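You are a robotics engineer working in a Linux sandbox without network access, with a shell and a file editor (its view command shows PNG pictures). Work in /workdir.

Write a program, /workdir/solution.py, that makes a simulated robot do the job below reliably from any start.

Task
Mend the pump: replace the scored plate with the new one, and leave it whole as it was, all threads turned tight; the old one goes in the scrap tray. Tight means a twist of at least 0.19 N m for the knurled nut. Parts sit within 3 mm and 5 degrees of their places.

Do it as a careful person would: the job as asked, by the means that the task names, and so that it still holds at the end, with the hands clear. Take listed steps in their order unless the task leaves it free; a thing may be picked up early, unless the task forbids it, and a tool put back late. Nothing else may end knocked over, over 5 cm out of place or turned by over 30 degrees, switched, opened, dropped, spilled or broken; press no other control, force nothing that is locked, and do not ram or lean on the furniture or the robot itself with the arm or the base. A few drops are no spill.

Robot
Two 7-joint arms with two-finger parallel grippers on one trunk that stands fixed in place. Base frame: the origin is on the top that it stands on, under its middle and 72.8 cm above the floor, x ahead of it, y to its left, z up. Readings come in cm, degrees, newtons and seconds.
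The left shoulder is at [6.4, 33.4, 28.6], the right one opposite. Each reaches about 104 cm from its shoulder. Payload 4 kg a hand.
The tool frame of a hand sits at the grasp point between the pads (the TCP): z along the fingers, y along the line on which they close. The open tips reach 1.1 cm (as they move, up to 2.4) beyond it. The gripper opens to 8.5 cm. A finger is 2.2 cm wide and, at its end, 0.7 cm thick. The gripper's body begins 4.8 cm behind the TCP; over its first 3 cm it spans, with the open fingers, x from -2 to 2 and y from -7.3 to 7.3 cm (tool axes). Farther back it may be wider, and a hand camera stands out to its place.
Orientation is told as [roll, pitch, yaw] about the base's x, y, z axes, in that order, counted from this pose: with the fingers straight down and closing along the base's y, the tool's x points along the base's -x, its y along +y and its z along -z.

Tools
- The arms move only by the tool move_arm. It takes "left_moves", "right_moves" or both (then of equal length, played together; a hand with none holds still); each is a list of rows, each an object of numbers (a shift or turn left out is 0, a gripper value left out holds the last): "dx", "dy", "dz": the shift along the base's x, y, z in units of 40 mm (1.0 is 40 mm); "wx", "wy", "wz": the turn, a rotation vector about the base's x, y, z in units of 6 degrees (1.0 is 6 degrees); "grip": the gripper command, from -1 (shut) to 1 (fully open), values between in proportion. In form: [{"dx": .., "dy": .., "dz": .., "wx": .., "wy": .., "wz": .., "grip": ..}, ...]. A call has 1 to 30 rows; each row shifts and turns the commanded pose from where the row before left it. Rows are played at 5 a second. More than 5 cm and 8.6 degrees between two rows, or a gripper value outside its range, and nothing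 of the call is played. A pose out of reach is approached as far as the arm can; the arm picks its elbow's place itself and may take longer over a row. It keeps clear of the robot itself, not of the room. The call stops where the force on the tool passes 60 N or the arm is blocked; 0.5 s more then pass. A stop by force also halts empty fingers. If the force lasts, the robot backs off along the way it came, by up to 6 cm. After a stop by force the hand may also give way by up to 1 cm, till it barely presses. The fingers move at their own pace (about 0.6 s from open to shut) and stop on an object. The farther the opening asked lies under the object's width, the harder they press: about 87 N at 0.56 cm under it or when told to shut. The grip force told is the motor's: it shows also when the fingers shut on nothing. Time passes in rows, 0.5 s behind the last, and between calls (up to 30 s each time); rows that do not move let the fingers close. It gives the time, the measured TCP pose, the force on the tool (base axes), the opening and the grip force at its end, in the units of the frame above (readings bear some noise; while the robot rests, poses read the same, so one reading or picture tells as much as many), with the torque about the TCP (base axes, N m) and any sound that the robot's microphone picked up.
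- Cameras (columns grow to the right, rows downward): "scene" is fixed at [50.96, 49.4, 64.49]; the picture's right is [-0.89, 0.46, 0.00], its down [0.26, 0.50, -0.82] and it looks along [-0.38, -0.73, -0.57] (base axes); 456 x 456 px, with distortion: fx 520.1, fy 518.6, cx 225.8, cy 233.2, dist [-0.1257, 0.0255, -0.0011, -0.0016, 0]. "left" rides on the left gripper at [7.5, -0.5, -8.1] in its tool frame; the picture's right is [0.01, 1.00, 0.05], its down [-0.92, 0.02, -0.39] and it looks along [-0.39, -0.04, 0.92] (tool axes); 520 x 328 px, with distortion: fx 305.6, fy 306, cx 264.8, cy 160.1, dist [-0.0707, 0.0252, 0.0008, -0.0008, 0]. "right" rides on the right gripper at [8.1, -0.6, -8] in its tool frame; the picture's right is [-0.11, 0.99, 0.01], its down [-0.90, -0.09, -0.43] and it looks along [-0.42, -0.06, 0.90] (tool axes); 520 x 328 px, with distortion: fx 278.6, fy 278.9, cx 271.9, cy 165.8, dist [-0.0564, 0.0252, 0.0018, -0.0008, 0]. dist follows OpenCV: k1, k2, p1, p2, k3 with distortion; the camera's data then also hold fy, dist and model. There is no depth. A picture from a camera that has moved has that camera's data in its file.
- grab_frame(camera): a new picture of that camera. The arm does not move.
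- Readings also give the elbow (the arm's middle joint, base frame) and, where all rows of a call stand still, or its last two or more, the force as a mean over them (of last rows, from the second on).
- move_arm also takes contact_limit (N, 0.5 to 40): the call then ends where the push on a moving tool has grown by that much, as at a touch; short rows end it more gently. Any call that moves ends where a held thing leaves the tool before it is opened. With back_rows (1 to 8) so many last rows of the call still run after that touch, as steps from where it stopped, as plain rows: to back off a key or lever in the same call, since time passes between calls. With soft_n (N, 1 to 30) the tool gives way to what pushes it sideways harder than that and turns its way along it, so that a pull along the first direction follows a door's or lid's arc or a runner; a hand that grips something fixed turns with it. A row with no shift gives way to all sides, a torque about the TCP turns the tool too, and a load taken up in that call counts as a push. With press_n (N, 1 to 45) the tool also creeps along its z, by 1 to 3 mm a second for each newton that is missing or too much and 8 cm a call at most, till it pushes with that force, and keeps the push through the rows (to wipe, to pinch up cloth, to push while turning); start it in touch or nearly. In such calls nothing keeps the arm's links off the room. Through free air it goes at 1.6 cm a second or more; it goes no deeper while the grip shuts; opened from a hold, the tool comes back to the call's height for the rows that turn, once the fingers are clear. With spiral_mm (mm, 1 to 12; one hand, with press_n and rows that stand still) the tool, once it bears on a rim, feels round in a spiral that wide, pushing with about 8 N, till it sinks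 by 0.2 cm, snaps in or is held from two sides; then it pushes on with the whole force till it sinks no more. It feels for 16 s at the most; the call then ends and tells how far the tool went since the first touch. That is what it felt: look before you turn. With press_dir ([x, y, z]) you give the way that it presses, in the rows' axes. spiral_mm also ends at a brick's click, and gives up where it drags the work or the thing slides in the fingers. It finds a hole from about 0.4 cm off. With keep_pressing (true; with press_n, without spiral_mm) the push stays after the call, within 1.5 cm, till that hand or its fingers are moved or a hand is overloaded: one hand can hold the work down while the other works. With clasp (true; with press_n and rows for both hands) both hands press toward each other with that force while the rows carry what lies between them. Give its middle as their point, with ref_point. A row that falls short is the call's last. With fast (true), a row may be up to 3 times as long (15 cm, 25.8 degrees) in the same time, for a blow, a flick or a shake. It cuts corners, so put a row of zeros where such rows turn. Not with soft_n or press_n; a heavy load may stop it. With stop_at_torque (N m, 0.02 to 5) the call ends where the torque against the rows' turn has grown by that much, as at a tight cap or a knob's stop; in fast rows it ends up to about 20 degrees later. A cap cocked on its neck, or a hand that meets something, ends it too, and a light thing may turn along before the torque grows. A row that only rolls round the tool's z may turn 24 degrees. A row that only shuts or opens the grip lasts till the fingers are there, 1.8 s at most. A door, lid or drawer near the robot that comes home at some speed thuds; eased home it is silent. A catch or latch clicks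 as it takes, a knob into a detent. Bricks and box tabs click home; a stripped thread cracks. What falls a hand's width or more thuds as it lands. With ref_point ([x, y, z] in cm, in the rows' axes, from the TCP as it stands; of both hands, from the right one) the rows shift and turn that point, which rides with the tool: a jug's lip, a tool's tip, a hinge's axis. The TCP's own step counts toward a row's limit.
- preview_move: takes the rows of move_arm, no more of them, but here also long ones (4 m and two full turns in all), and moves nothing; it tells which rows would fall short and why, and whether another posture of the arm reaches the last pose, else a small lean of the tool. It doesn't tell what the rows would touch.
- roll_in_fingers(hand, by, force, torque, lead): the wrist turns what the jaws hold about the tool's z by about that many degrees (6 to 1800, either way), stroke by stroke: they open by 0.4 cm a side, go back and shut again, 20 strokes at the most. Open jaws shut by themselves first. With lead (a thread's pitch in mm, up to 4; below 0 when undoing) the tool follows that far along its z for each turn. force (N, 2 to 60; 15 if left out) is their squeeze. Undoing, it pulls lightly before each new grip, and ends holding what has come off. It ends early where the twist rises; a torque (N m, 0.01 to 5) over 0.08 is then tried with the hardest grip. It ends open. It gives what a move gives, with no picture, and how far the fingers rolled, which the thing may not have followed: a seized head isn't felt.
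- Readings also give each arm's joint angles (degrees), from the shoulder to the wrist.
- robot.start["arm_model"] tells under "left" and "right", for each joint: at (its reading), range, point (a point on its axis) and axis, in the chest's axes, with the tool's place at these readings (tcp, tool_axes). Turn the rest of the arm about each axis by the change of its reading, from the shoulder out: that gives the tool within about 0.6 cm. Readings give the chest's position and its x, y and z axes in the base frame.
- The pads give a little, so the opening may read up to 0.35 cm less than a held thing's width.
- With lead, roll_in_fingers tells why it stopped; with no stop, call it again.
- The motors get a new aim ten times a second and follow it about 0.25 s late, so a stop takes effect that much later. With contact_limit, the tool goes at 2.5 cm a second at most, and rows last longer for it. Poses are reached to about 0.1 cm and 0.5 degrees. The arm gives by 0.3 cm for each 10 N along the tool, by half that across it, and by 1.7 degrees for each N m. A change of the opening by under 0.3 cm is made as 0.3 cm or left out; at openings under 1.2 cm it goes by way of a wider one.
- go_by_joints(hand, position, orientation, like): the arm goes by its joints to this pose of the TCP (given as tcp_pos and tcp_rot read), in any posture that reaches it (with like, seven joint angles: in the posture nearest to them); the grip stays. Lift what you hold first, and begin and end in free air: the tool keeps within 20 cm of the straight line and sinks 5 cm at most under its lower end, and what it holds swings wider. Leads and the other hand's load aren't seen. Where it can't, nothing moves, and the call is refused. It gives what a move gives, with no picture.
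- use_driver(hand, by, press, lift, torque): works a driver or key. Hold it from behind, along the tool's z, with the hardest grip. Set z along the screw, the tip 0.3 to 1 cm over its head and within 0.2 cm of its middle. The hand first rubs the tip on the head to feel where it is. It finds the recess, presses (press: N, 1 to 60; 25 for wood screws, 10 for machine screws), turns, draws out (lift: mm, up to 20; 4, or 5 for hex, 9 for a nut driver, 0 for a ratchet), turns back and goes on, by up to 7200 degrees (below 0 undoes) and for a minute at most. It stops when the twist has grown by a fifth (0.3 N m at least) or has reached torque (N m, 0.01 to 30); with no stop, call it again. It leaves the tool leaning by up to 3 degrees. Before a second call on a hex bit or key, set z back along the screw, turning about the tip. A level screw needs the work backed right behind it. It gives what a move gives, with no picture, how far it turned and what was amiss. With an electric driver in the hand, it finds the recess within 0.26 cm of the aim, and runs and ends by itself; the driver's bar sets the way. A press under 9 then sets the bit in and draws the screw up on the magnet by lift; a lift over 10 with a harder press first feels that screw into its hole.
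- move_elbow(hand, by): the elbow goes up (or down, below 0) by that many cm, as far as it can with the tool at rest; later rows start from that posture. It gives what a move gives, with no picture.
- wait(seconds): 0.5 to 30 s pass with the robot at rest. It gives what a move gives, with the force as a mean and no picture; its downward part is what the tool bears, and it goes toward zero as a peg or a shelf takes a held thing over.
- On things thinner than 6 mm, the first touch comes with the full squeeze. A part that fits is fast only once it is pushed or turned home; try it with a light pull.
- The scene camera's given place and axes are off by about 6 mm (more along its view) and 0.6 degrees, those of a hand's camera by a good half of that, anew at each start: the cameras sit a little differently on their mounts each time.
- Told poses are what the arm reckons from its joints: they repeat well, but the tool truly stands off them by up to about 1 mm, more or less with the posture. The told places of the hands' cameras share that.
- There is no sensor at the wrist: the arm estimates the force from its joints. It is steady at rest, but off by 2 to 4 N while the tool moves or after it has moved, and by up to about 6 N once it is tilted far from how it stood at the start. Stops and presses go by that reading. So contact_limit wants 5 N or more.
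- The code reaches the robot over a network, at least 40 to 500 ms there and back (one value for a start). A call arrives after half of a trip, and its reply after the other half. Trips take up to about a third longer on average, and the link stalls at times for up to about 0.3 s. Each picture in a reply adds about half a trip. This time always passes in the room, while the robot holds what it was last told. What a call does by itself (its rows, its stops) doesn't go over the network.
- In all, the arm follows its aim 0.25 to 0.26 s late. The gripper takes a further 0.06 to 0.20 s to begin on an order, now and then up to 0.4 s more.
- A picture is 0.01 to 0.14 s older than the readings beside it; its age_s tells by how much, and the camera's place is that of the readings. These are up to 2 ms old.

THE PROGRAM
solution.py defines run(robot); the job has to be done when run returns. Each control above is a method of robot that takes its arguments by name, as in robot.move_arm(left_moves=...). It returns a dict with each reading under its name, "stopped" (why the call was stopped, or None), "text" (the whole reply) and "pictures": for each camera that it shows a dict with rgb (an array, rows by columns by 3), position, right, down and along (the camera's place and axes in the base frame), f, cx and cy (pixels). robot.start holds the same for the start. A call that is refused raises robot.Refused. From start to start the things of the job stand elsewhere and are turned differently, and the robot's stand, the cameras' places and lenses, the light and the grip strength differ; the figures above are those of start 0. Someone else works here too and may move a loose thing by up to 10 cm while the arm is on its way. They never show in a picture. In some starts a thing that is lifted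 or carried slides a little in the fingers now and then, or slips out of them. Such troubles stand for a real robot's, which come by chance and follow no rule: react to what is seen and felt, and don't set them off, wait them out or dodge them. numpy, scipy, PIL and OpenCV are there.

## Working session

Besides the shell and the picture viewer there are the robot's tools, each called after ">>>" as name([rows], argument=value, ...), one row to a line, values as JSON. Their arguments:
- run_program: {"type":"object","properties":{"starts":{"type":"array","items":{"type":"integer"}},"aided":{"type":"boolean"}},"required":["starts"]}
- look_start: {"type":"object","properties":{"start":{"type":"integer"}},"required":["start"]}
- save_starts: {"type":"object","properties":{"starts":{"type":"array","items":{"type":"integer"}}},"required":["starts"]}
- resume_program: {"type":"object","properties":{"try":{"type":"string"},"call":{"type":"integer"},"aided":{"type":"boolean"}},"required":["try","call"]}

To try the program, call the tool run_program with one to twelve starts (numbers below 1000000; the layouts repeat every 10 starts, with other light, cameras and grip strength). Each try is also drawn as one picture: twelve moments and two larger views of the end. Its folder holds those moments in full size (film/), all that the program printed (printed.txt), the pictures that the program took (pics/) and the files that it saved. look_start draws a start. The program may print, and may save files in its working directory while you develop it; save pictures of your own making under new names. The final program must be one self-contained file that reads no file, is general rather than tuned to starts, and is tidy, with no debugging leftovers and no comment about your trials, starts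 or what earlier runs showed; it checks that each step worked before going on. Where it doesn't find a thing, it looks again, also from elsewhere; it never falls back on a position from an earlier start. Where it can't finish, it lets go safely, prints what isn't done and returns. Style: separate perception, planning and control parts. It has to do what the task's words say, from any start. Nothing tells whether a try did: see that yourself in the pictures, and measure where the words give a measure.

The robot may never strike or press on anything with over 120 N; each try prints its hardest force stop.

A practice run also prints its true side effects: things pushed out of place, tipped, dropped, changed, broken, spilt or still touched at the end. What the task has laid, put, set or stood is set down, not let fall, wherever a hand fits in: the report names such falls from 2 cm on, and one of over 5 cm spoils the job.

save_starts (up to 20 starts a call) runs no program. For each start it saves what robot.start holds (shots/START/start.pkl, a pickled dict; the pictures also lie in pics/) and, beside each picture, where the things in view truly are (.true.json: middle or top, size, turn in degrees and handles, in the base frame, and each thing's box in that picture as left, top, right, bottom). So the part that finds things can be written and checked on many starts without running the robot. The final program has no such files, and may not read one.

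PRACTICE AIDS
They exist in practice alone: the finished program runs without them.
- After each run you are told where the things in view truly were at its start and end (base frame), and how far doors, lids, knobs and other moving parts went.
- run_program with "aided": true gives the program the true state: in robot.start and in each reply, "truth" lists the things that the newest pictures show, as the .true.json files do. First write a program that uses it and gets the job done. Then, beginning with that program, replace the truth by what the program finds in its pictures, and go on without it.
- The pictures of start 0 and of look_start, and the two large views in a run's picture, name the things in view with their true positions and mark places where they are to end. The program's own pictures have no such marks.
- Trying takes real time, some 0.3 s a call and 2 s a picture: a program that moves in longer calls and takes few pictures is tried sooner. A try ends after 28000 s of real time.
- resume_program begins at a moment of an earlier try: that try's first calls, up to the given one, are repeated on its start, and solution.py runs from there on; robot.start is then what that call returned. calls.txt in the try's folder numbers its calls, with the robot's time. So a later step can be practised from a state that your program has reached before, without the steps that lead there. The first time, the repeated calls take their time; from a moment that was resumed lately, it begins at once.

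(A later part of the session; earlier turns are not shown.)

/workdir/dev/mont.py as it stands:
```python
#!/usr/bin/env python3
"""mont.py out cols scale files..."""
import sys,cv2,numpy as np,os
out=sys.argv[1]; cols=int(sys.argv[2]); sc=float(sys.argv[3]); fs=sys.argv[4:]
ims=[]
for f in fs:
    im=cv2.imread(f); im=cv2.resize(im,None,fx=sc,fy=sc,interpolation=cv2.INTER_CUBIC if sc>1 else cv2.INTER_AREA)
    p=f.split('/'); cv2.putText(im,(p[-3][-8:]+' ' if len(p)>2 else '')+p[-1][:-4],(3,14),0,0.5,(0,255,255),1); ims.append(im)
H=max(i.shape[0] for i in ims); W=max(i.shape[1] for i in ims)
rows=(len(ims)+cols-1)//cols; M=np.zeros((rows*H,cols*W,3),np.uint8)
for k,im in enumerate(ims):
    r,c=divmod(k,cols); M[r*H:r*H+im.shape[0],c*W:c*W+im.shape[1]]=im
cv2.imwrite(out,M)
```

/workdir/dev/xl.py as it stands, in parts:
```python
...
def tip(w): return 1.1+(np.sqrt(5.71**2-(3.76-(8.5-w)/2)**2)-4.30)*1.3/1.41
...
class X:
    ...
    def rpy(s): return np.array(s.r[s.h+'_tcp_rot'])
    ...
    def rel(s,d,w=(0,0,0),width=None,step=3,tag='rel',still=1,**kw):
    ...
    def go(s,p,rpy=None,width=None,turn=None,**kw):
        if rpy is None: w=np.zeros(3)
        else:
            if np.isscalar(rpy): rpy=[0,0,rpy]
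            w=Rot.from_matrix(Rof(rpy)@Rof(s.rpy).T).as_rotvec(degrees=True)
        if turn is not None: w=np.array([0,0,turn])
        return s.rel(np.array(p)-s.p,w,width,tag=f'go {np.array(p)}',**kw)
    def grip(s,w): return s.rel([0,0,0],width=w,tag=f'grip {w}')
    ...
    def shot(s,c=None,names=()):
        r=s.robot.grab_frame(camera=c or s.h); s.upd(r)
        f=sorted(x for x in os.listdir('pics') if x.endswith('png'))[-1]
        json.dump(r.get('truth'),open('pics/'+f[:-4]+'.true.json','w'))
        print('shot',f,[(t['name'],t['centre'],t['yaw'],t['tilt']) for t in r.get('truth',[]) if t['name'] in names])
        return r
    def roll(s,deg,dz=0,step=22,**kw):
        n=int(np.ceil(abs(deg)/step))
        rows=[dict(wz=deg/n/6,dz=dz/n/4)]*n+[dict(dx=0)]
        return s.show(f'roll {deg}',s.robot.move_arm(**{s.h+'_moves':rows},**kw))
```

```bash
cd /workdir
python3 - <<'EOF'
import json,glob
for s in list(range(10))+[10,11,15]:
    T={}
    for f in glob.glob(f'shots/{s}/pics/*.true.json')+glob.glob(f'runs/008_start{s}/pics/*.true.json')+(glob.glob(f'runs/008_start{s+10}/pics/*.true.json')):
        for t in json.load(open(f)) or []:
            if isinstance(t,dict) and 'size' in t: T[t['name']]=t
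    print(s,{k.split()[0][:5]+k.split()[1][:2]:T[k]['size'] for k in ('pump base','pump cover','gear case','drive gear','shaft coupling','knurled nut','scrap tray','plate rest') if k in T})
print(T['scrap tray'])
EOF
python3 dev/mont.py dev/a.png 4 0.95 $(ls runs/008_start13/pics/*.png | head -8) $(ls runs/008_start6/pics/*.png | head -8)
```

```text
0 {'pumpco': [14.7, 5.8, 1.2], 'gearca': [14.7, 5.2, 1.6], 'drivege': [3.5, 3.4, 5.8], 'shaftco': [2.6, 2.6, 3.3], 'knurlnu': [2.8, 2.8, 1.6], 'scraptr': [19.4, 11.6]}
1 {'pumpco': [14.0, 5.5, 1.1], 'gearca': [14.0, 4.9, 1.5], 'drivege': [3.3, 3.2, 5.5], 'shaftco': [2.5, 2.5, 3.1], 'knurlnu': [2.6, 2.6, 1.5], 'scraptr': [19.8, 10.8]}
2 {'pumpco': [13.7, 5.4, 1.1], 'gearca': [13.7, 4.8, 1.5], 'drivege': [3.3, 3.1, 5.4], 'shaftco': [2.4, 2.4, 3.0], 'knurlnu': [2.6, 2.6, 1.5], 'scraptr': [22.0, 11.9], 'platere': [11.8, 6.4, 1.6]}
3 {'pumpco': [14.0, 5.5, 1.1], 'gearca': [14.0, 4.9, 1.5], 'drivege': [3.3, 3.2, 5.5], 'shaftco': [2.5, 2.5, 3.1], 'knurlnu': [2.6, 2.6, 1.5], 'scraptr': [21.3, 11.3, 3.4]}
4 {'pumpco': [14.2, 5.6, 1.2], 'gearca': [14.2, 5.0, 1.5], 'drivege': [3.4, 3.3, 5.6], 'shaftco': [2.5, 2.5, 3.2], 'knurlnu': [2.7, 2.7, 1.5], 'scraptr': [20.2, 11.4]}
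5 {'pumpco': [13.8, 5.4, 1.1], 'gearca': [13.8, 4.8, 1.5], 'drivege': [3.3, 3.2, 5.4], 'shaftco': [2.4, 2.4, 3.1], 'knurlnu': [2.6, 2.6, 1.5], 'scraptr': [19.8, 11.6]}
6 {'pumpco': [14.1, 5.5, 1.1], 'gearca': [14.1, 4.9, 1.5], 'shaftco': [2.5, 2.5, 3.1], 'knurlnu': [2.7, 2.7, 1.5], 'scraptr': [20.9, 11.2]}
7 {'pumpco': [14.6, 5.7, 1.2], 'gearca': [14.6, 5.1, 1.6], 'shaftco': [2.6, 2.6, 3.3], 'knurlnu': [2.8, 2.8, 1.6], 'scraptr': [21.7, 11.8]}
8 {'pumpco': [14.6, 5.7, 1.2], 'gearca': [14.6, 5.1, 1.6], 'drivege': [3.5, 3.3, 5.7], 'shaftco': [2.6, 2.6, 3.2], 'knurlnu': [2.8, 2.8, 1.6], 'scraptr': [19.2, 12.3]}
9 {'pumpco': [13.8, 5.4, 1.1], 'gearca': [13.8, 4.8, 1.5], 'drivege': [3.3, 3.2, 5.4], 'shaftco': [2.4, 2.4, 3.1], 'knurlnu': [2.6, 2.6, 1.5], 'scraptr': [19.5, 11.7]}
10 {'pumpco': [14.7, 5.8, 1.2], 'gearca': [14.7, 5.2, 1.6], 'drivege': [3.5, 3.4, 5.8], 'shaftco': [2.6, 2.6, 3.3], 'knurlnu': [2.8, 2.8, 1.6], 'scraptr': [19.4, 11.6]}
11 {}
15 {'pumpco': [13.8, 5.4, 1.1], 'gearca': [13.8, 4.8, 1.5], 'drivege': [3.3, 3.2, 5.4], 'shaftco': [2.4, 2.4, 3.1], 'knurlnu': [2.6, 2.6, 1.5], 'scraptr': [19.8, 11.6]}
{'name': 'scrap tray', 'top': [20.9, -40.1, 0.0], 'size': [19.8, 11.6], 'yaw': 86.0}
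```

View /workdir/dev/a.png

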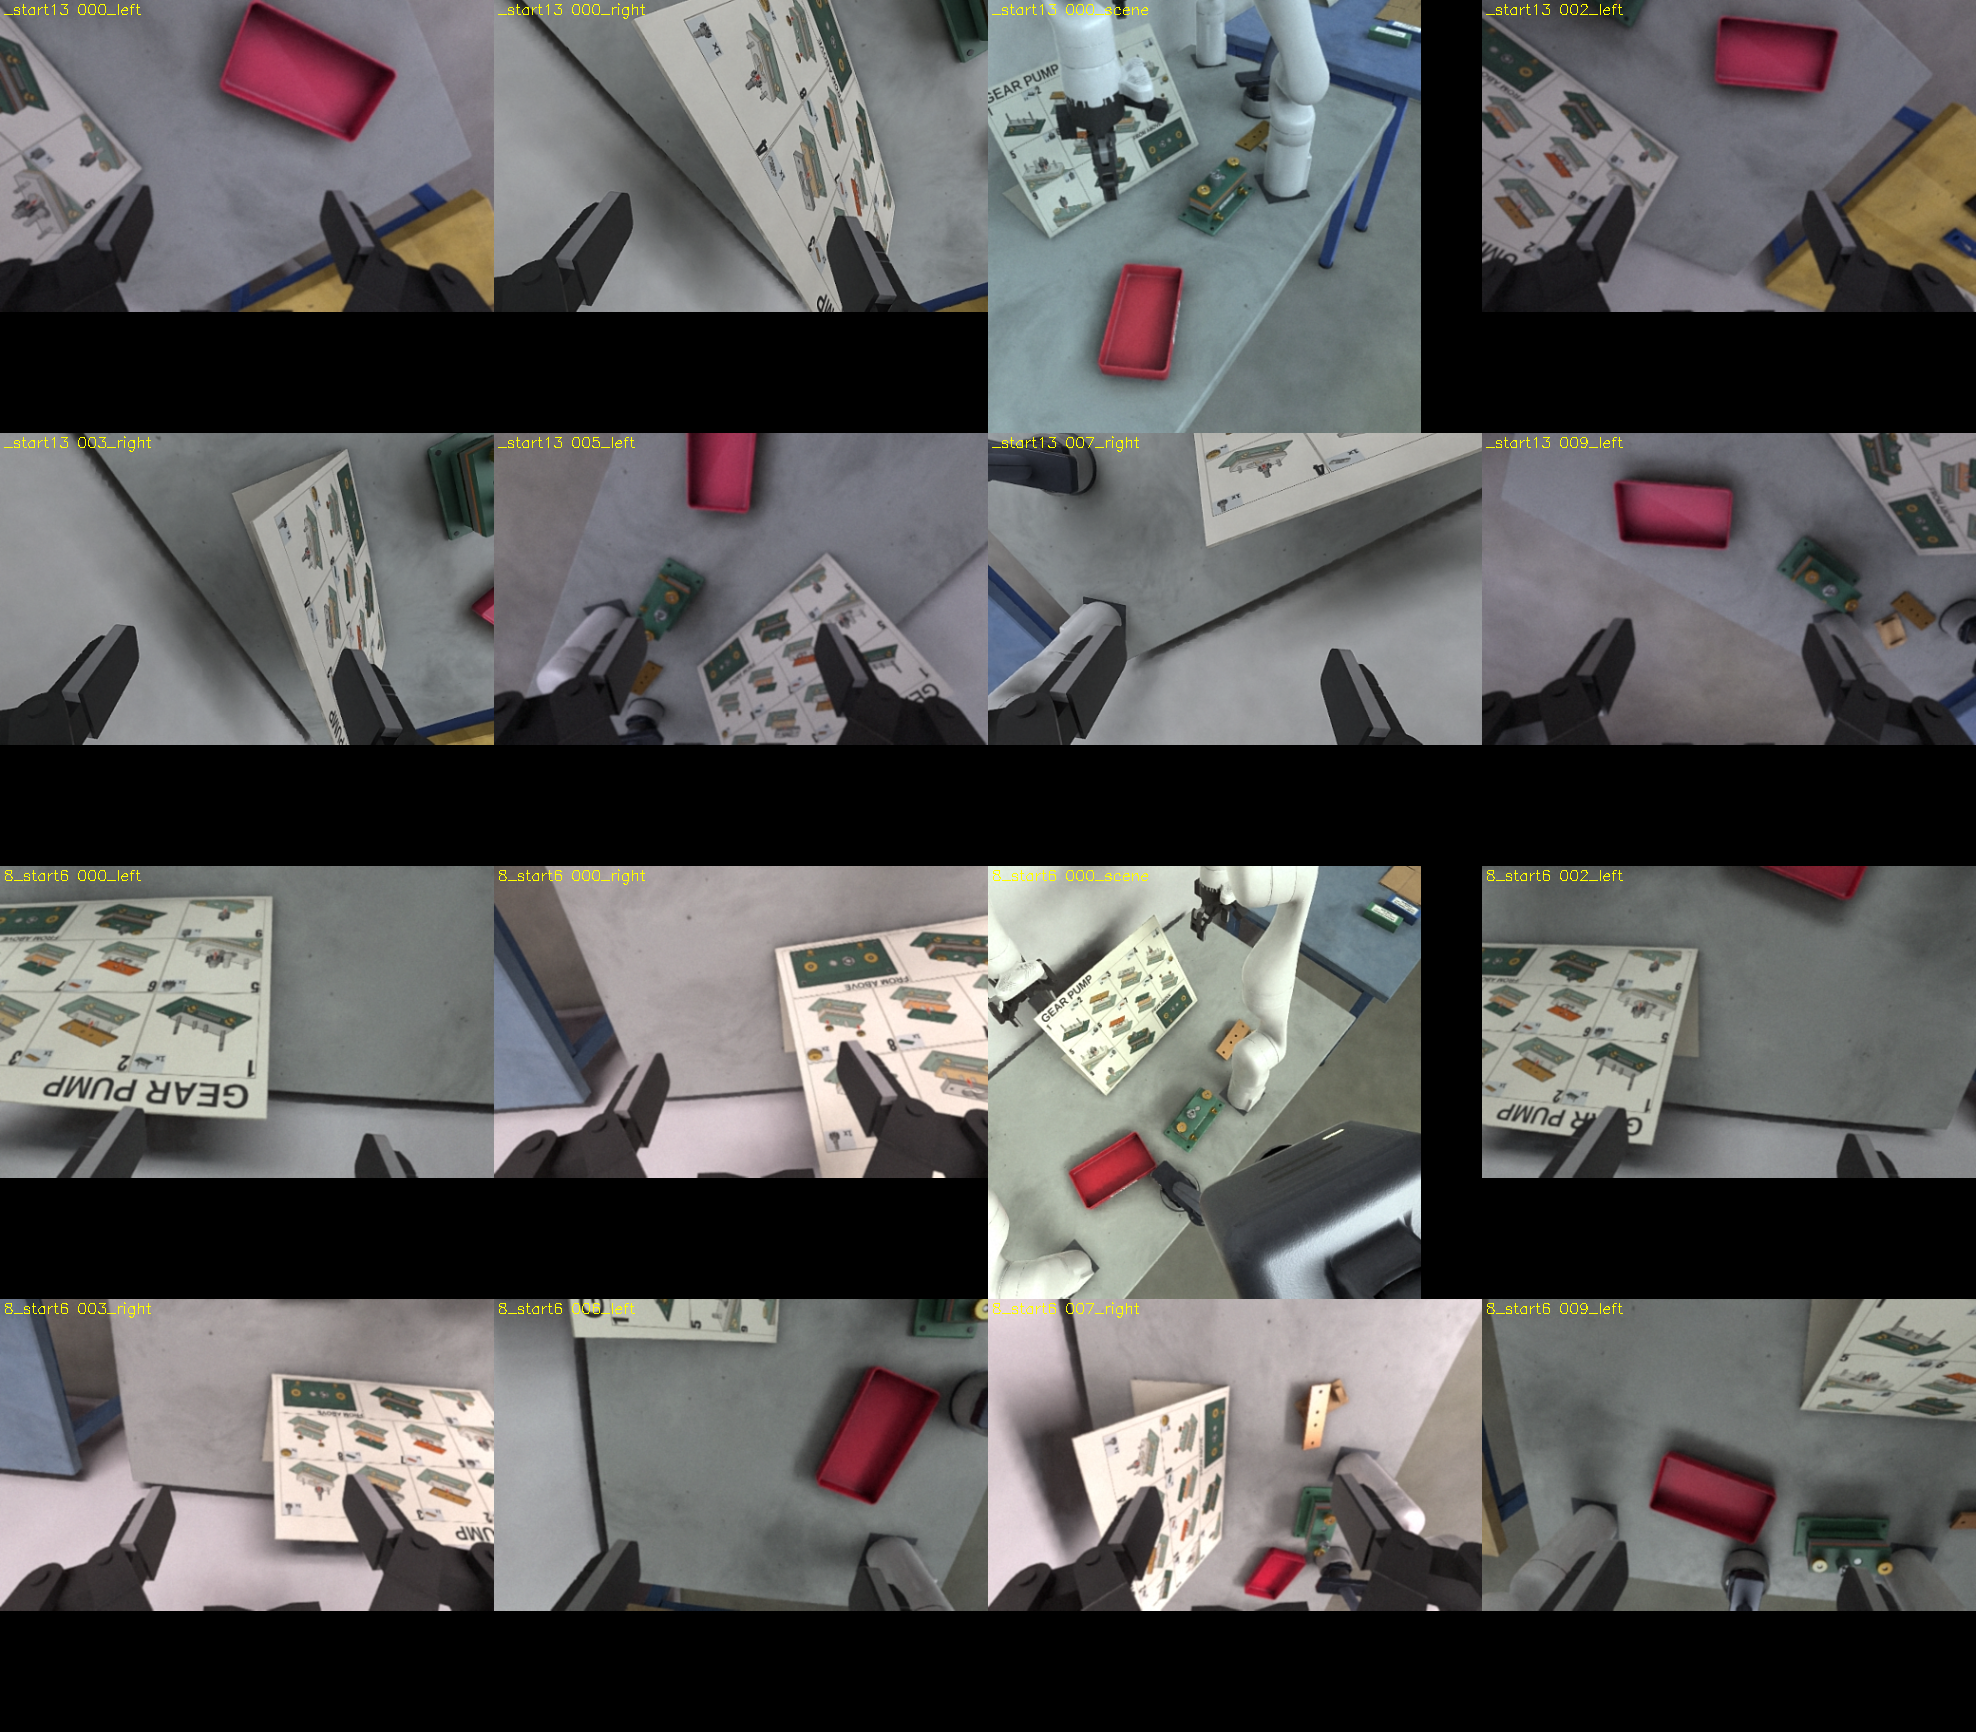

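```bash
cd /workdir; cat runs/008_start6/solution.py; ls runs/007_start0/pics/*.png runs/004_start0/pics/*.png | xargs -n1 basename | tr '\n' ' '; python3 - <<'EOF'
import cv2,numpy as np
def crop(f,x,y,w,h,s):
    im=cv2.imread(f)[y:y+h,x:x+w]; return cv2.resize(im,(480,480),interpolation=cv2.INTER_CUBIC)
P='runs/006_start0/pics/'
a=[crop(P+'164_left.png',255,20,90,90,5),crop(P+'302_left.png',50,110,120,120,4),crop(P+'302_left.png',230,160,120,120,4),crop(P+'327_left.png',250,0,110,110,4)]
b=[crop(P+'327_left.png',220,145,140,140,4),crop(P+'155_left.png',235,170,110,110,4),crop(P+'334_left.png',215,0,150,150,4),crop('runs/008_start13/pics/000_scene.png',190,155,100,100,4)]
c=[crop('runs/008_start6/pics/009_left.png',320,195,120,120,4),crop('runs/008_start13/pics/003_right.png',400,0,120,120,4),crop('runs/008_start6/pics/007_right.png',305,70,100,100,4),crop(P+'315_left.png',180,10,220,220,4)]
cv2.imwrite('dev/a.png',np.vstack([np.hstack(a),np.hstack(b),np.hstack(c)]))
EOF
```

```text
import sys; sys.path.insert(0,'/workdir/dev')
from xl import *
import re
B={'left':np.array([6,33.]),'right':np.array([6,-33.])}
wrap=lambda a:(a+180)%360-180
def fk(m,chest,q):
    T=np.eye(4)
    for a,p,ax,v in zip(m['at'],m['point'],m['axis'],q):
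        R=Rot.from_rotvec(np.array(ax)*(v-a),degrees=True).as_matrix(); S=np.eye(4); S[:3,:3]=R; S[:3,3]=p-R@p; T=T@S
    return T[:3,:3]@m['tcp']+T[:3,3]+chest, T[:3,:3]@np.array(m['tool_axes']).T
def run(robot):
    t0=time.time()
    x=X(robot,'left'); r=robot.start
    mv={}; tw={}
    for h in B:
        p=np.array(r[h+'_tcp_pos']); v=p[:2]-B[h]; az=np.degrees(np.arctan2(v[1],v[0])); rr=np.linalg.norm(v)
        g=np.r_[B[h]+v/rr*min(rr,42),42]; t=wrap(180-az); tw[h]=np.sign(t); d=g-p
        mv[h+'_moves']=[dict(dx=d[0]/24,dy=d[1]/24,dz=d[2]/24,wz=(135*tw[h]-t)/36)]*6+[dict(dx=0)]
    x.show('up',robot.move_arm(**mv))
    for k in range(4):
        x.shot('left'); x.shot('right')
        if k<3: x.show('turn',robot.move_arm(**{h+'_moves':[dict(wz=-tw[h]*3)]*5+[dict(dx=0)] for h in B}))
    x.show('turn',robot.move_arm(**{h+'_moves':[dict(wz=tw[h]*3.75)]*6+[dict(dx=0)] for h in B}))
    x.shot('scene')
    pump=np.array(x.truth['pump cover']['centre'])
    idle=min(B,key=lambda h:np.linalg.norm(pump[:2]-B[h])); work='left' if idle=='right' else 'right'
    m=robot.start['arm_model'][idle]; q=np.array(x.r[idle+'_joint angles']); print(idle,q,m['axis'][0],x.r[work+'_joint angles'])
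    like=[q[0],-8,0,40,0,60,0]
    p,R=fk(m,robot.start['chest position'],like)
    x.h=idle
    try:
        x.call('go_by_joints',hand=idle,position=p.round(2).tolist(),orientation=Rot.from_matrix(R@R0).as_euler('xyz',degrees=True).round(2).tolist(),like=like); print(x.q)
    except robot.Refused as e: print('refused',e)
    x.shot('scene')
    x.h=work
    print('real',time.time()-t0)
    if abs(pump[1]+22.9)>0.3: return
    # positioning test
    x.go([30,-5,20],120)
    rng=np.random.default_rng(0); aim=np.array([30,-5,20.])
    for k in range(6):
        d=np.array([30,-5,18])+rng.uniform(-4,4,3)-aim; aim+=d
        x.rel(d,tag=f'aim {aim}'); goal=aim.copy()
        for j in range(3):
            e=goal-x.p; aim+=e; x.rel(e,still=0,tag=f'   err {e}')
        print('   final',goal-x.p)
    # self-collision envelope
    def probe(p0,p1,yaw):
        d0=np.array([25,0,p0[2]])-x.p; d1=np.array(p0)-[25,0,p0[2]]; d=(np.array(p1)-p0); n=27
        w=(yaw-x.rpy[2])
        rows=[dict(dx=d0[0]/4,dy=d0[1]/4,dz=d0[2]/4,wz=w/6),dict(dx=d1[0]/4,dy=d1[1]/4)]+[dict(dx=d[0]/4/n,dy=d[1]/4/n)]*n
        t=robot.preview_move(left_moves=rows)['text']
        k=re.search(r'\(row (\d+): ([^;]*);',t)
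        print('probe',p0,p1,'heading',wrap(yaw+180),(np.array(p0)+d*(int(k[1])-2)/n,k[1],k[2]) if k else t)
    for z in (3,12,25):
        for yaw in (0,45,90,135,180,225):
            probe([20,-33,z],[9.2,-33,z],yaw) if yaw else probe([26,-33,z],[15.2,-33,z],yaw)
            probe([20,0,z],[3.8,0,z],yaw)
    for z in (3,12,25):
        for yaw in (0,90,180):
            probe([6,-14,z],[6,-30.2,z],yaw)
            probe([16,-14,z],[-5.6,-14,z],yaw)
    print('real',time.time()-t0)
000_left.png 000_right.png 000_scene.png 032_left.png 034_left.png 037_left.png 039_left.png 044_left.png 050_left.png 053_left.png 056_left.png 059_left.png 062_left.png 348_left.png 353_left.png 358_left.png 363_left.png 369_left.png 374_left.png 379_left.png 384_left.png 394_left.png 398_left.png 403_left.png 408_left.png 413_left.png 418_left.png 424_left.png 433_left.png 437_left.png 442_left.png 448_left.png 453_left.png 457_left.png 
```

View /workdir/dev/a.png

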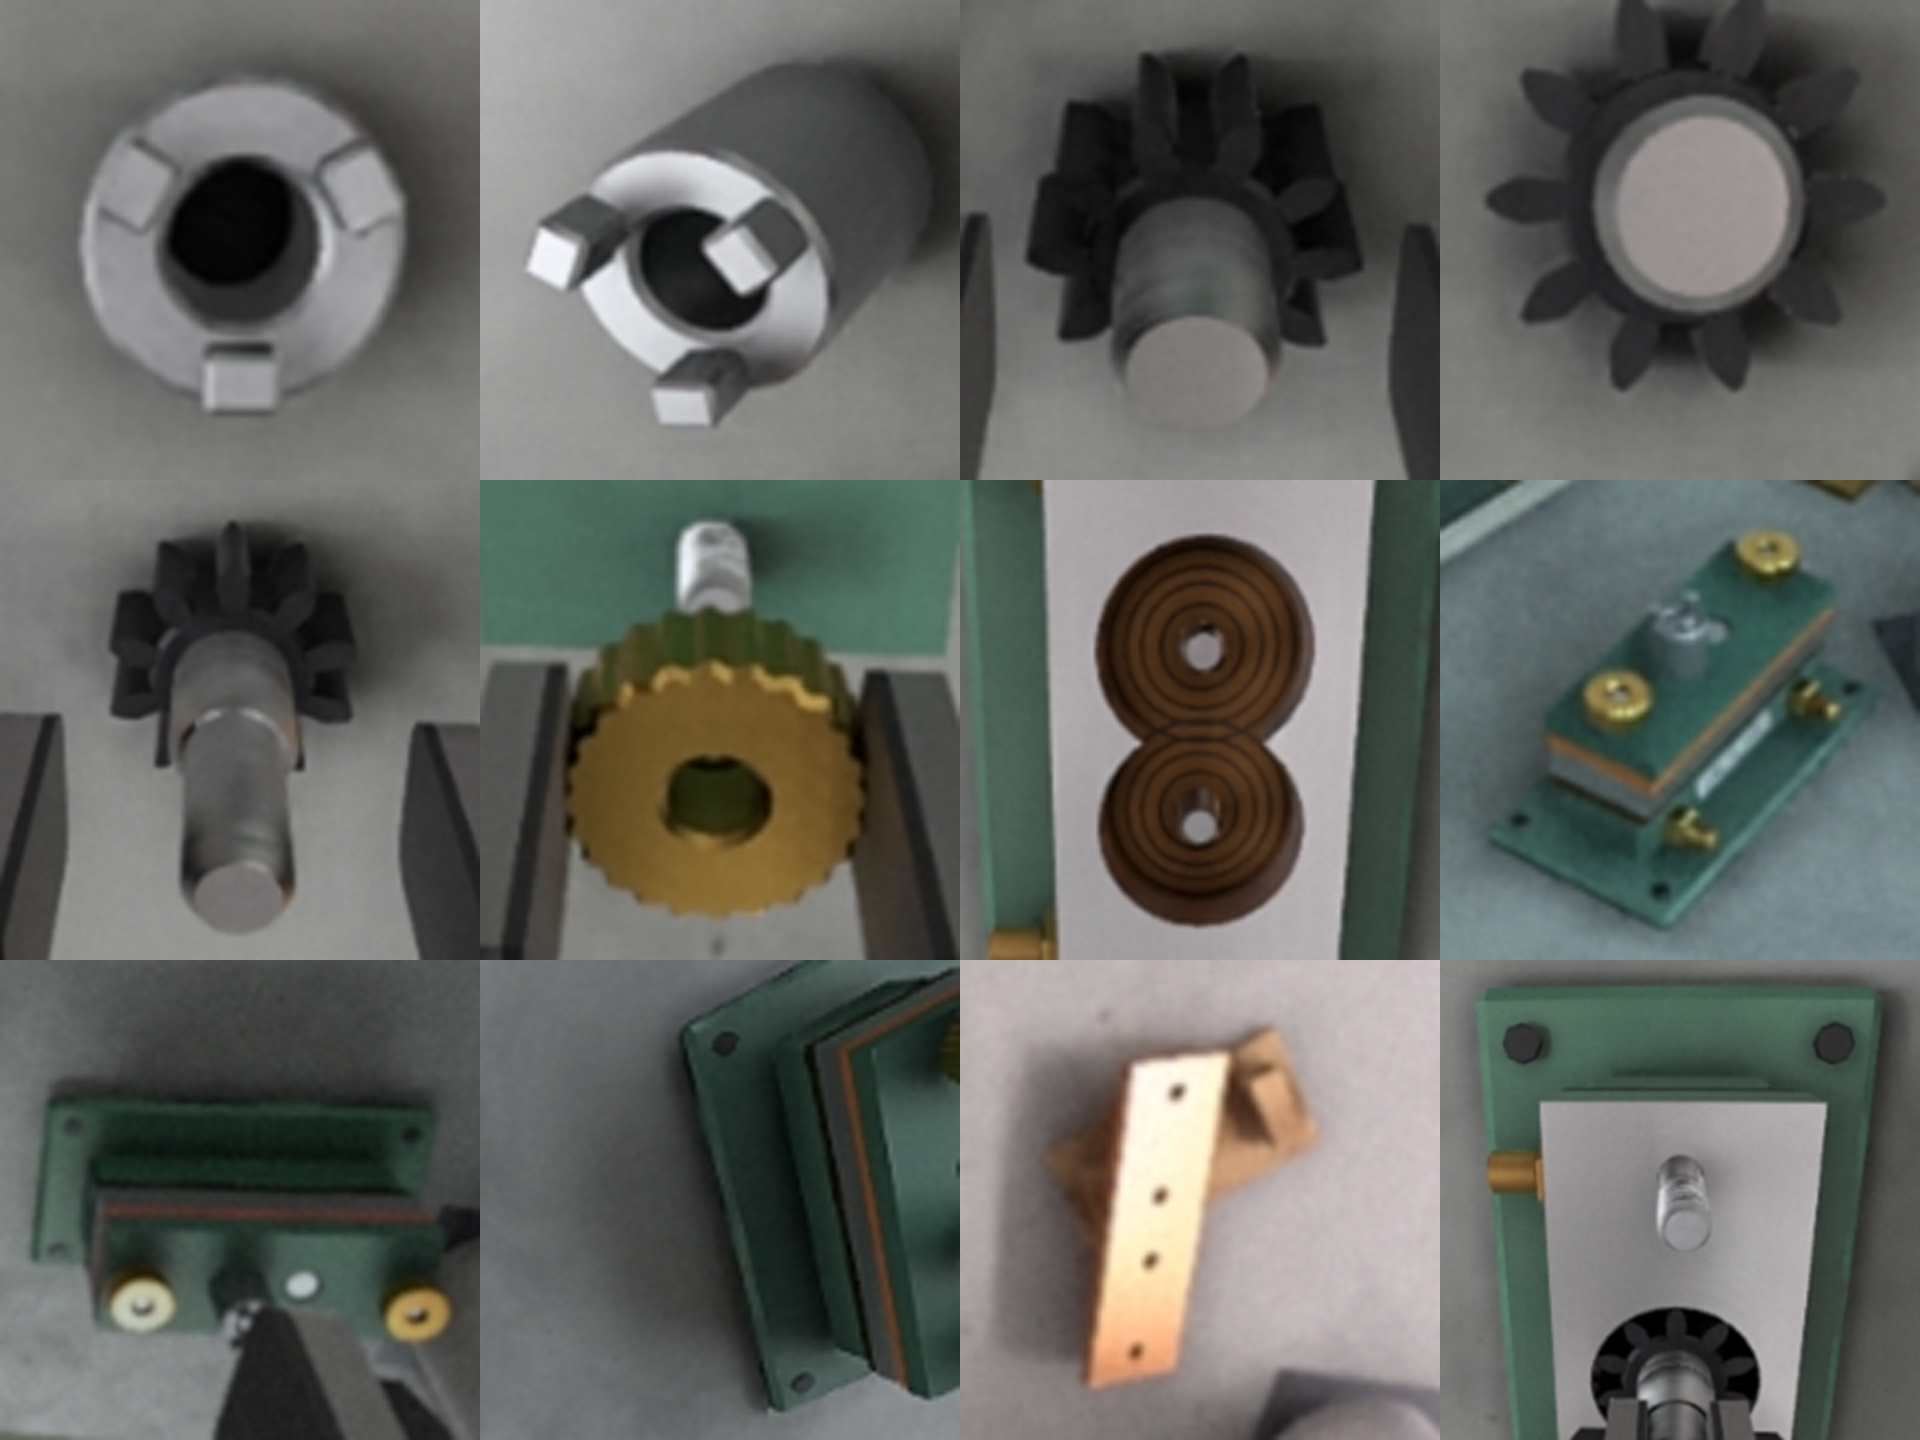

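```bash
cd /workdir; cat > dev/colstat.py <<'EOF'
import cv2,numpy as np,json,glob,collections
def proj(c,P):
    Q=(P-c['position'])@np.array([c['right'],c['down'],c['along']]).T
    x=Q[...,0]/Q[...,2]; y=Q[...,1]/Q[...,2]; r2=x*x+y*y; d=c['dist']; k=1+d[0]*r2+d[1]*r2*r2
    return np.stack([x*k*c['f']+c['cx'],y*k*c['fy']+c['cy']],-1)
S=collections.defaultdict(list)
for run in sorted(glob.glob('runs/008*')+glob.glob('runs/009*')+['runs/006_start0']):
  for cam in ('left','right','scene'):
    fs=sorted(glob.glob(f'{run}/pics/*{cam}.png'))
    if not fs: continue
    px=np.concatenate([cv2.imread(f)[::4,::4,::-1].reshape(-1,3) for f in fs[:5]]).astype(float)+1
    px=px[(px.min(1)>50)&(px.max(1)<250)]
    w=np.median(px/px.mean(1,keepdims=True),0)*np.median(px.mean(1))
    S['white'].append(w)
    for f in fs:
        try: T=json.load(open(f[:-4]+'.true.json'))
        except: continue
        c=json.load(open(f[:-4]+'.json')); im=(cv2.imread(f)[...,::-1]/w).astype(np.float32); hsv=cv2.cvtColor(cv2.blur(im,(3,3)),cv2.COLOR_RGB2HSV)
        for t in T or []:
            n=t['name']
            if n=='scrap tray': P=np.array(t.get('top') or t['centre'])
            elif n in('pump cover','new plate') or (n in ('seal plate','gear case') and '006' in run and int(f.split('/')[-1][:3]) in range(*{'s':(259,282),'g':(285,340)}[n[0]])):
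                a=np.radians(t['yaw']); P=np.array(t['centre'])+[3.5*np.cos(a),3.5*np.sin(a),t['size'][2]/2]
            else: continue
            u,v=proj(c,P).round().astype(int)
            if 3<u<im.shape[1]-3 and 3<v<(im.shape[0]-3 if cam=='scene' else 180): S[n].append(hsv[v,u])
for n,a in S.items():
    a=np.array(a)
    if n=='scrap tray': a[:,0]=(a[:,0]+180)%360-180
    print(n,len(a)); print(np.percentile(a,[2,10,25,50,75,90,98],axis=0).T.round(2))
EOF
python3 dev/colstat.py 2>&1 | python3 -c "
import sys,re
print(re.sub(r'(-?\d\.\d+e[+-]\d+)',lambda m:'%.2f'%float(m[1]),sys.stdin.read()))"; python3 dev/ortho0.py
```

```text
white 68
[[ 93.86 100.   109.67 116.39 126.69 140.94 152.43]
 [ 87.63  97.19 106.35 115.82 126.63 134.72 147.54]
 [ 86.99  92.63 101.99 110.35 122.49 131.39 145.65]]
pump cover 87
[[ 39.43  52.08 119.4  156.9  161.31 164.78 168.26]
 [  0.21   0.26   0.3    0.33   0.37   0.42   0.7 ]
 [  0.56   0.63   0.73   0.87   0.95   1.18   1.35]]
seal plate 2
[[22.03 22.04 22.05 22.08 22.1  22.11 22.12]
 [ 0.78  0.78  0.78  0.79  0.79  0.79  0.79]
 [ 1.89  1.9   1.9   1.91  1.92  1.93  1.93]]
gear case 3
[[292.45 295.08 300.00 308.20 312.98 315.84
  317.37]
 [0.03 0.03 0.04 0.04 0.04 0.04
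  0.05]
 [1.30 1.30 1.30 1.30 1.33 1.34
  1.35]]
new plate 144
[[25.59 26.65 28.41 31.57 35.95 38.21 85.59]
 [ 0.11  0.54  0.58  0.62  0.66  0.7   0.74]
 [ 0.7   0.89  1.04  1.21  1.43  1.65  1.85]]
scrap tray 61
[[-105.51 -14.68 -9.35 -5.73  1.82  6.46
   15.11]
 [ 0.05  0.64  0.68  0.74  0.77  0.82
   0.97]
 [ 0.57  1.12  1.20  1.34  1.80  1.91
   2.23]]
```

View /workdir/dev/a.png

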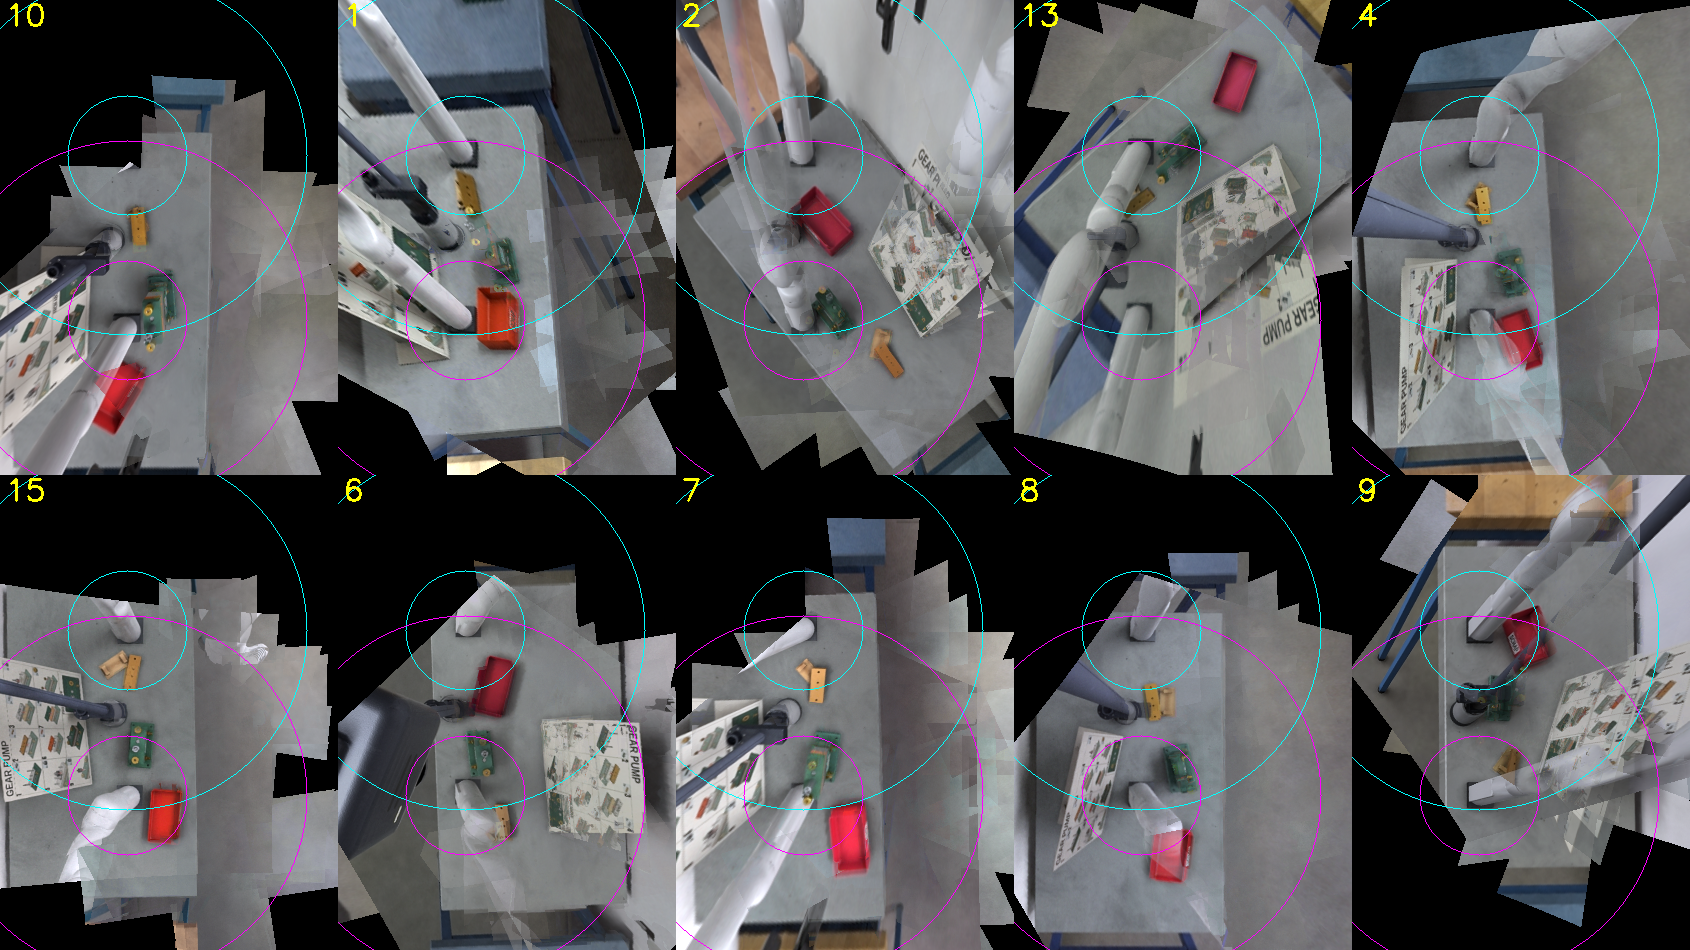

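```bash
cd /workdir; cat > solution.py <<'EOF'
import sys; sys.path.insert(0,'/workdir/dev')
from xl import *
def run(robot):
    sys.stdout=open('log.txt','w',buffering=1); t0=time.time()
    x=X(robot,'left')
    x.go([24,-12,22],turn=94); x.shot()
    nuts=[v for k,v in x.truth.items() if k.startswith('knurled')]
    n=max(nuts,key=lambda t:t['centre'][1]); c=np.array(n['centre']); print(n)
    zb=n['foot_top_z'][0]; z=zb+0.35+tip(2.7)
    x.go([c[0],c[1],15],turn=80,width=3.7); yaw=x.rpy[2]
    x.go([c[0],c[1],z],yaw); x.go([c[0],c[1],z],yaw); print('Z M0',x.r['left_moment'][2])
    def nut(tag):
        r0=x.r; r=x.shot(); print('Z',tag,'yaw',r0['left_tcp_rot'][2],'z',r0['left_tcp_pos'][2],'Fz',r0['left_ft_force'][2],'Mz',r0['left_moment'][2],'g',r0['left_gripper_force'],[t['yaw'] for t in r['truth'] if t['name']=='knurled nut' and t['centre'][1]>-22],x.truth['pump cover']['yaw'],(r0['stopped'] or '')[28:50],r0.get('heard',''))
    x.grip(2.3)
    for k in range(3):
        r=x.roll(-120,step=8.5,press_n=10,stop_at_torque=0.25); nut('run')
        if x.rpy[2]<yaw-45: break
    x.grip(0)
    for press in (10,10,10,10,20,20,20,40,40,40):
        x.roll(-9,step=2,press_n=press); nut(press)
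    x.grip(3.7); x.rel([0,0,5]); nut('end')
    print('Z real',time.time()-t0)
EOF
```

```text
(no output)
```

>>> run_program(starts=[0,20,30,40,60,90], aided=true)

```text
start 0: the program ran to its end; ended at 42 s after 32 calls; force stops 0; side effects: none; picture: runs/012_start0/film.png
truly, at the start (base frame, cm): new plate middle [12.1, 4.6, 1.0], turned 94.0 degrees; gear case middle [20.1, -22.9, 4.2], turned 94.0 degrees; idler gear middle [20.0, -21.4, 5.1], turned 112.0 degrees; seal plate middle [20.1, -22.9, 5.3], turned 94.0 degrees; pump cover middle [20.1, -22.9, 6.2], turned 94.0 degrees; shaft coupling middle [20.2, -24.3, 8.4], turned 94.0 degrees; knurled nut middle [20.5, -28.8, 7.7], turned 158.0 degrees; knurled nut middle [19.7, -16.9, 7.7], turned -59.0 degrees; scored plate middle [20.1, -22.9, 3.1], turned 94.0 degrees; scrap tray top [3.7, -57.5, -0.5], turned 59.0 degrees; pump base middle [20.1, -22.9, 3.7], turned 94.0 degrees
truly, at the end (base frame, cm): new plate middle [12.1, 4.6, 1.0], turned 94.0 degrees; gear case middle [20.1, -22.9, 4.2], turned 94.0 degrees; drive gear middle [20.2, -24.3, 6.3], turned 94.0 degrees; idler gear middle [20.0, -21.4, 5.1], turned 112.0 degrees; seal plate middle [20.1, -22.9, 5.3], turned 94.0 degrees; pump cover middle [20.1, -22.9, 6.2], turned 94.0 degrees; shaft coupling middle [20.2, -24.3, 8.4], turned 94.0 degrees; knurled nut middle [20.5, -28.8, 7.7], turned 158.0 degrees; knurled nut middle [19.7, -16.9, 7.6], turned 90.0 degrees; scored plate middle [20.1, -22.9, 3.1], turned 94.0 degrees; pump base middle [20.1, -22.9, 3.7], turned 94.0 degrees; plate rest middle [10.6, 7.6, -0.1], turned 117.0 degrees; pump leaflet middle [-17.8, -22.9, 12.5], turned 88.0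 degrees

start 20: the program ran to its end; ended at 43 s after 32 calls; force stops 0; side effects: the hand isn't clear of gp nut1; picture: runs/012_start20/film.png
truly, at the start (base frame, cm): new plate middle [12.1, 4.7, 1.0], turned 94.0 degrees; gear case middle [20.1, -22.8, 4.2], turned 94.0 degrees; idler gear middle [20.0, -21.4, 5.1], turned 112.0 degrees; seal plate middle [20.1, -22.8, 5.3], turned 94.0 degrees; pump cover middle [20.1, -22.8, 6.2], turned 94.0 degrees; shaft coupling middle [20.2, -24.3, 8.4], turned 94.0 degrees; knurled nut middle [20.5, -28.8, 7.7], turned 158.0 degrees; knurled nut middle [19.7, -16.9, 7.7], turned -59.0 degrees; scored plate middle [20.1, -22.8, 3.1], turned 94.0 degrees; scrap tray top [3.8, -57.4, -0.5], turned 59.0 degrees
truly, at the end (base frame, cm): new plate middle [12.1, 4.7, 1.0], turned 94.0 degrees; gear case middle [20.1, -22.9, 4.2], turned 94.0 degrees; idler gear middle [20.0, -21.4, 5.1], turned 112.0 degrees; seal plate middle [20.1, -22.9, 5.3], turned 94.0 degrees; pump cover middle [20.1, -22.9, 6.2], turned 94.0 degrees; shaft coupling middle [20.2, -24.3, 8.4], turned 94.0 degrees; knurled nut middle [20.5, -28.8, 7.7], turned 158.0 degrees; knurled nut middle [19.7, -16.9, 7.6], turned 87.0 degrees; scored plate middle [20.1, -22.9, 3.1], turned 94.0 degrees; scrap tray top [3.8, -57.4, -0.5], turned 59.0 degrees; pump base middle [20.1, -22.9, 3.7], turned 94.0 degrees; plate rest middle [10.6, 7.6, -0.1], turned 117.0 degrees; pump leaflet middle [-17.8, -22.9, 12.5], turned 88.0 degrees

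start 30: the program ran to its end; ended at 39 s after 32 calls; force stops 0; side effects: the hand isn't clear of gp nut1; picture: runs/012_start30/film.png
truly, at the start (base frame, cm): new plate middle [12.1, 4.7, 1.0], turned 94.0 degrees; gear case middle [20.1, -22.8, 4.2], turned 94.0 degrees; seal plate middle [20.1, -22.8, 5.3], turned 94.0 degrees; pump cover middle [20.1, -22.8, 6.2], turned 94.0 degrees; shaft coupling middle [20.2, -24.3, 8.4], turned 94.0 degrees; knurled nut middle [20.5, -28.8, 7.7], turned 158.0 degrees; knurled nut middle [19.7, -16.9, 7.7], turned -59.0 degrees; scored plate middle [20.1, -22.8, 3.1], turned 94.0 degrees; scrap tray top [3.8, -57.4, -0.5], turned 59.0 degrees; pump base middle [20.1, -22.8, 3.7], turned 94.0 degrees
truly, at the end (base frame, cm): new plate middle [12.1, 4.7, 1.0], turned 94.0 degrees; gear case middle [20.2, -23.2, 4.2], turned 93.0 degrees; drive gear middle [20.2, -24.7, 6.3], turned 93.0 degrees; seal plate middle [20.1, -23.2, 5.3], turned 93.0 degrees; pump cover middle [20.1, -23.2, 6.2], turned 93.0 degrees; shaft coupling middle [20.2, -24.7, 8.4], turned 93.0 degrees; knurled nut middle [20.5, -29.2, 7.7], turned 158.0 degrees; knurled nut middle [19.8, -17.3, 7.6], turned 88.0 degrees; scored plate middle [20.1, -23.2, 3.1], turned 93.0 degrees; scrap tray top [3.8, -57.4, -0.5], turned 59.0 degrees; pump base middle [20.2, -23.2, 3.7], turned 94.0 degrees; plate rest middle [10.6, 7.6, -0.1], turned 117.0 degrees; pump leaflet middle [-17.8, -22.9, 12.5], turned 88.0 degrees

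start 40: the program ran to its end; ended at 40 s after 32 calls; force stops 0; side effects: the hand isn't clear of gp nut1; picture: runs/012_start40/film.png
truly, at the start (base frame, cm): new plate middle [12.1, 4.6, 1.0], turned 94.0 degrees; gear case middle [20.1, -22.9, 4.2], turned 94.0 degrees; seal plate middle [20.1, -22.9, 5.3], turned 94.0 degrees; pump cover middle [20.1, -22.9, 6.2], turned 94.0 degrees; shaft coupling middle [20.2, -24.3, 8.4], turned 94.0 degrees; knurled nut middle [20.5, -28.8, 7.7], turned 158.0 degrees; knurled nut middle [19.7, -16.9, 7.7], turned -59.0 degrees; scored plate middle [20.1, -22.9, 3.1], turned 94.0 degrees; scrap tray top [3.7, -57.5, -0.5], turned 59.0 degrees
truly, at the end (base frame, cm): new plate middle [12.1, 4.6, 1.0], turned 94.0 degrees; gear case middle [20.2, -23.5, 4.2], turned 94.0 degrees; seal plate middle [20.2, -23.5, 5.3], turned 94.0 degrees; pump cover middle [20.2, -23.5, 6.2], turned 94.0 degrees; shaft coupling middle [20.3, -24.9, 8.4], turned 94.0 degrees; knurled nut middle [20.6, -29.4, 7.7], turned 158.0 degrees; knurled nut middle [19.8, -17.5, 7.6], turned 90.0 degrees; scored plate middle [20.2, -23.5, 3.1], turned 94.0 degrees; scrap tray top [3.7, -57.5, -0.5], turned 59.0 degrees; pump base middle [20.2, -23.4, 3.7], turned 94.0 degrees; plate rest middle [10.6, 7.6, -0.1], turned 117.0 degrees; pump leaflet middle [-17.8, -22.9, 12.5], turned 88.0 degrees

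start 60: the program ran to its end; ended at 39 s after 32 calls; force stops 0; side effects: the hand isn't clear of gp nut1; picture: runs/012_start60/film.png
truly, at the start (base frame, cm): new plate middle [12.1, 4.6, 1.0], turned 94.0 degrees; gear case middle [20.1, -22.9, 4.2], turned 94.0 degrees; idler gear middle [20.0, -21.4, 5.1], turned 112.0 degrees; seal plate middle [20.1, -22.9, 5.3], turned 94.0 degrees; pump cover middle [20.1, -22.9, 6.2], turned 94.0 degrees; shaft coupling middle [20.2, -24.3, 8.4], turned 94.0 degrees; knurled nut middle [20.5, -28.8, 7.7], turned 158.0 degrees; knurled nut middle [19.7, -16.9, 7.7], turned -59.0 degrees; scored plate middle [20.1, -22.9, 3.1], turned 94.0 degrees; scrap tray top [3.7, -57.5, -0.5], turned 59.0 degrees; pump base middle [20.1, -22.9, 3.7], turned 94.0 degrees
truly, at the end (base frame, cm): new plate middle [12.1, 4.6, 1.0], turned 94.0 degrees; gear case middle [20.1, -23.0, 4.2], turned 94.0 degrees; drive gear middle [20.2, -24.5, 6.3], turned 94.0 degrees; seal plate middle [20.1, -23.0, 5.3], turned 94.0 degrees; pump cover middle [20.1, -23.0, 6.2], turned 94.0 degrees; shaft coupling middle [20.2, -24.5, 8.4], turned 94.0 degrees; knurled nut middle [20.6, -28.9, 7.7], turned 158.0 degrees; knurled nut middle [19.7, -17.0, 7.6], turned 87.0 degrees; scored plate middle [20.1, -23.0, 3.1], turned 94.0 degrees; pump base middle [20.1, -23.0, 3.7], turned 94.0 degrees; plate rest middle [10.6, 7.6, -0.1], turned 117.0 degrees; pump leaflet middle [-17.8, -22.9, 12.5], turned 88.0 degrees

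start 90: the program ran to its end; ended at 42 s after 32 calls; force stops 0; side effects: the hand isn't clear of gp nut1; picture: runs/012_start90/film.png
truly, at the start (base frame, cm): new plate middle [12.1, 4.7, 1.0], turned 94.0 degrees; gear case middle [20.1, -22.8, 4.2], turned 94.0 degrees; idler gear middle [20.0, -21.4, 5.1], turned 112.0 degrees; seal plate middle [20.1, -22.8, 5.3], turned 94.0 degrees; pump cover middle [20.1, -22.8, 6.2], turned 94.0 degrees; shaft coupling middle [20.2, -24.3, 8.4], turned 94.0 degrees; knurled nut middle [20.5, -28.8, 7.7], turned 158.0 degrees; knurled nut middle [19.7, -16.9, 7.7], turned -59.0 degrees; scored plate middle [20.1, -22.8, 3.1], turned 94.0 degrees; scrap tray top [3.8, -57.4, -0.5], turned 59.0 degrees
truly, at the end (base frame, cm): new plate middle [12.1, 4.7, 1.0], turned 94.0 degrees; gear case middle [20.1, -22.9, 4.2], turned 94.0 degrees; drive gear middle [20.2, -24.4, 6.3], turned 94.0 degrees; idler gear middle [20.0, -21.4, 5.1], turned 112.0 degrees; seal plate middle [20.1, -22.9, 5.3], turned 94.0 degrees; pump cover middle [20.1, -22.9, 6.2], turned 94.0 degrees; shaft coupling middle [20.2, -24.4, 8.4], turned 94.0 degrees; knurled nut middle [20.5, -28.8, 7.7], turned 158.0 degrees; knurled nut middle [19.7, -16.9, 7.6], turned 90.0 degrees; scored plate middle [20.1, -22.9, 3.1], turned 94.0 degrees; scrap tray top [3.8, -57.4, -0.5], turned 59.0 degrees; pump base middle [20.1, -22.9, 3.7], turned 94.0 degrees; plate rest middle [10.6, 7.6, -0.1], turned 117.0 degrees; pump leaflet middle [-17.8, -22.9, 12.5], turned 88.0 degrees
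```

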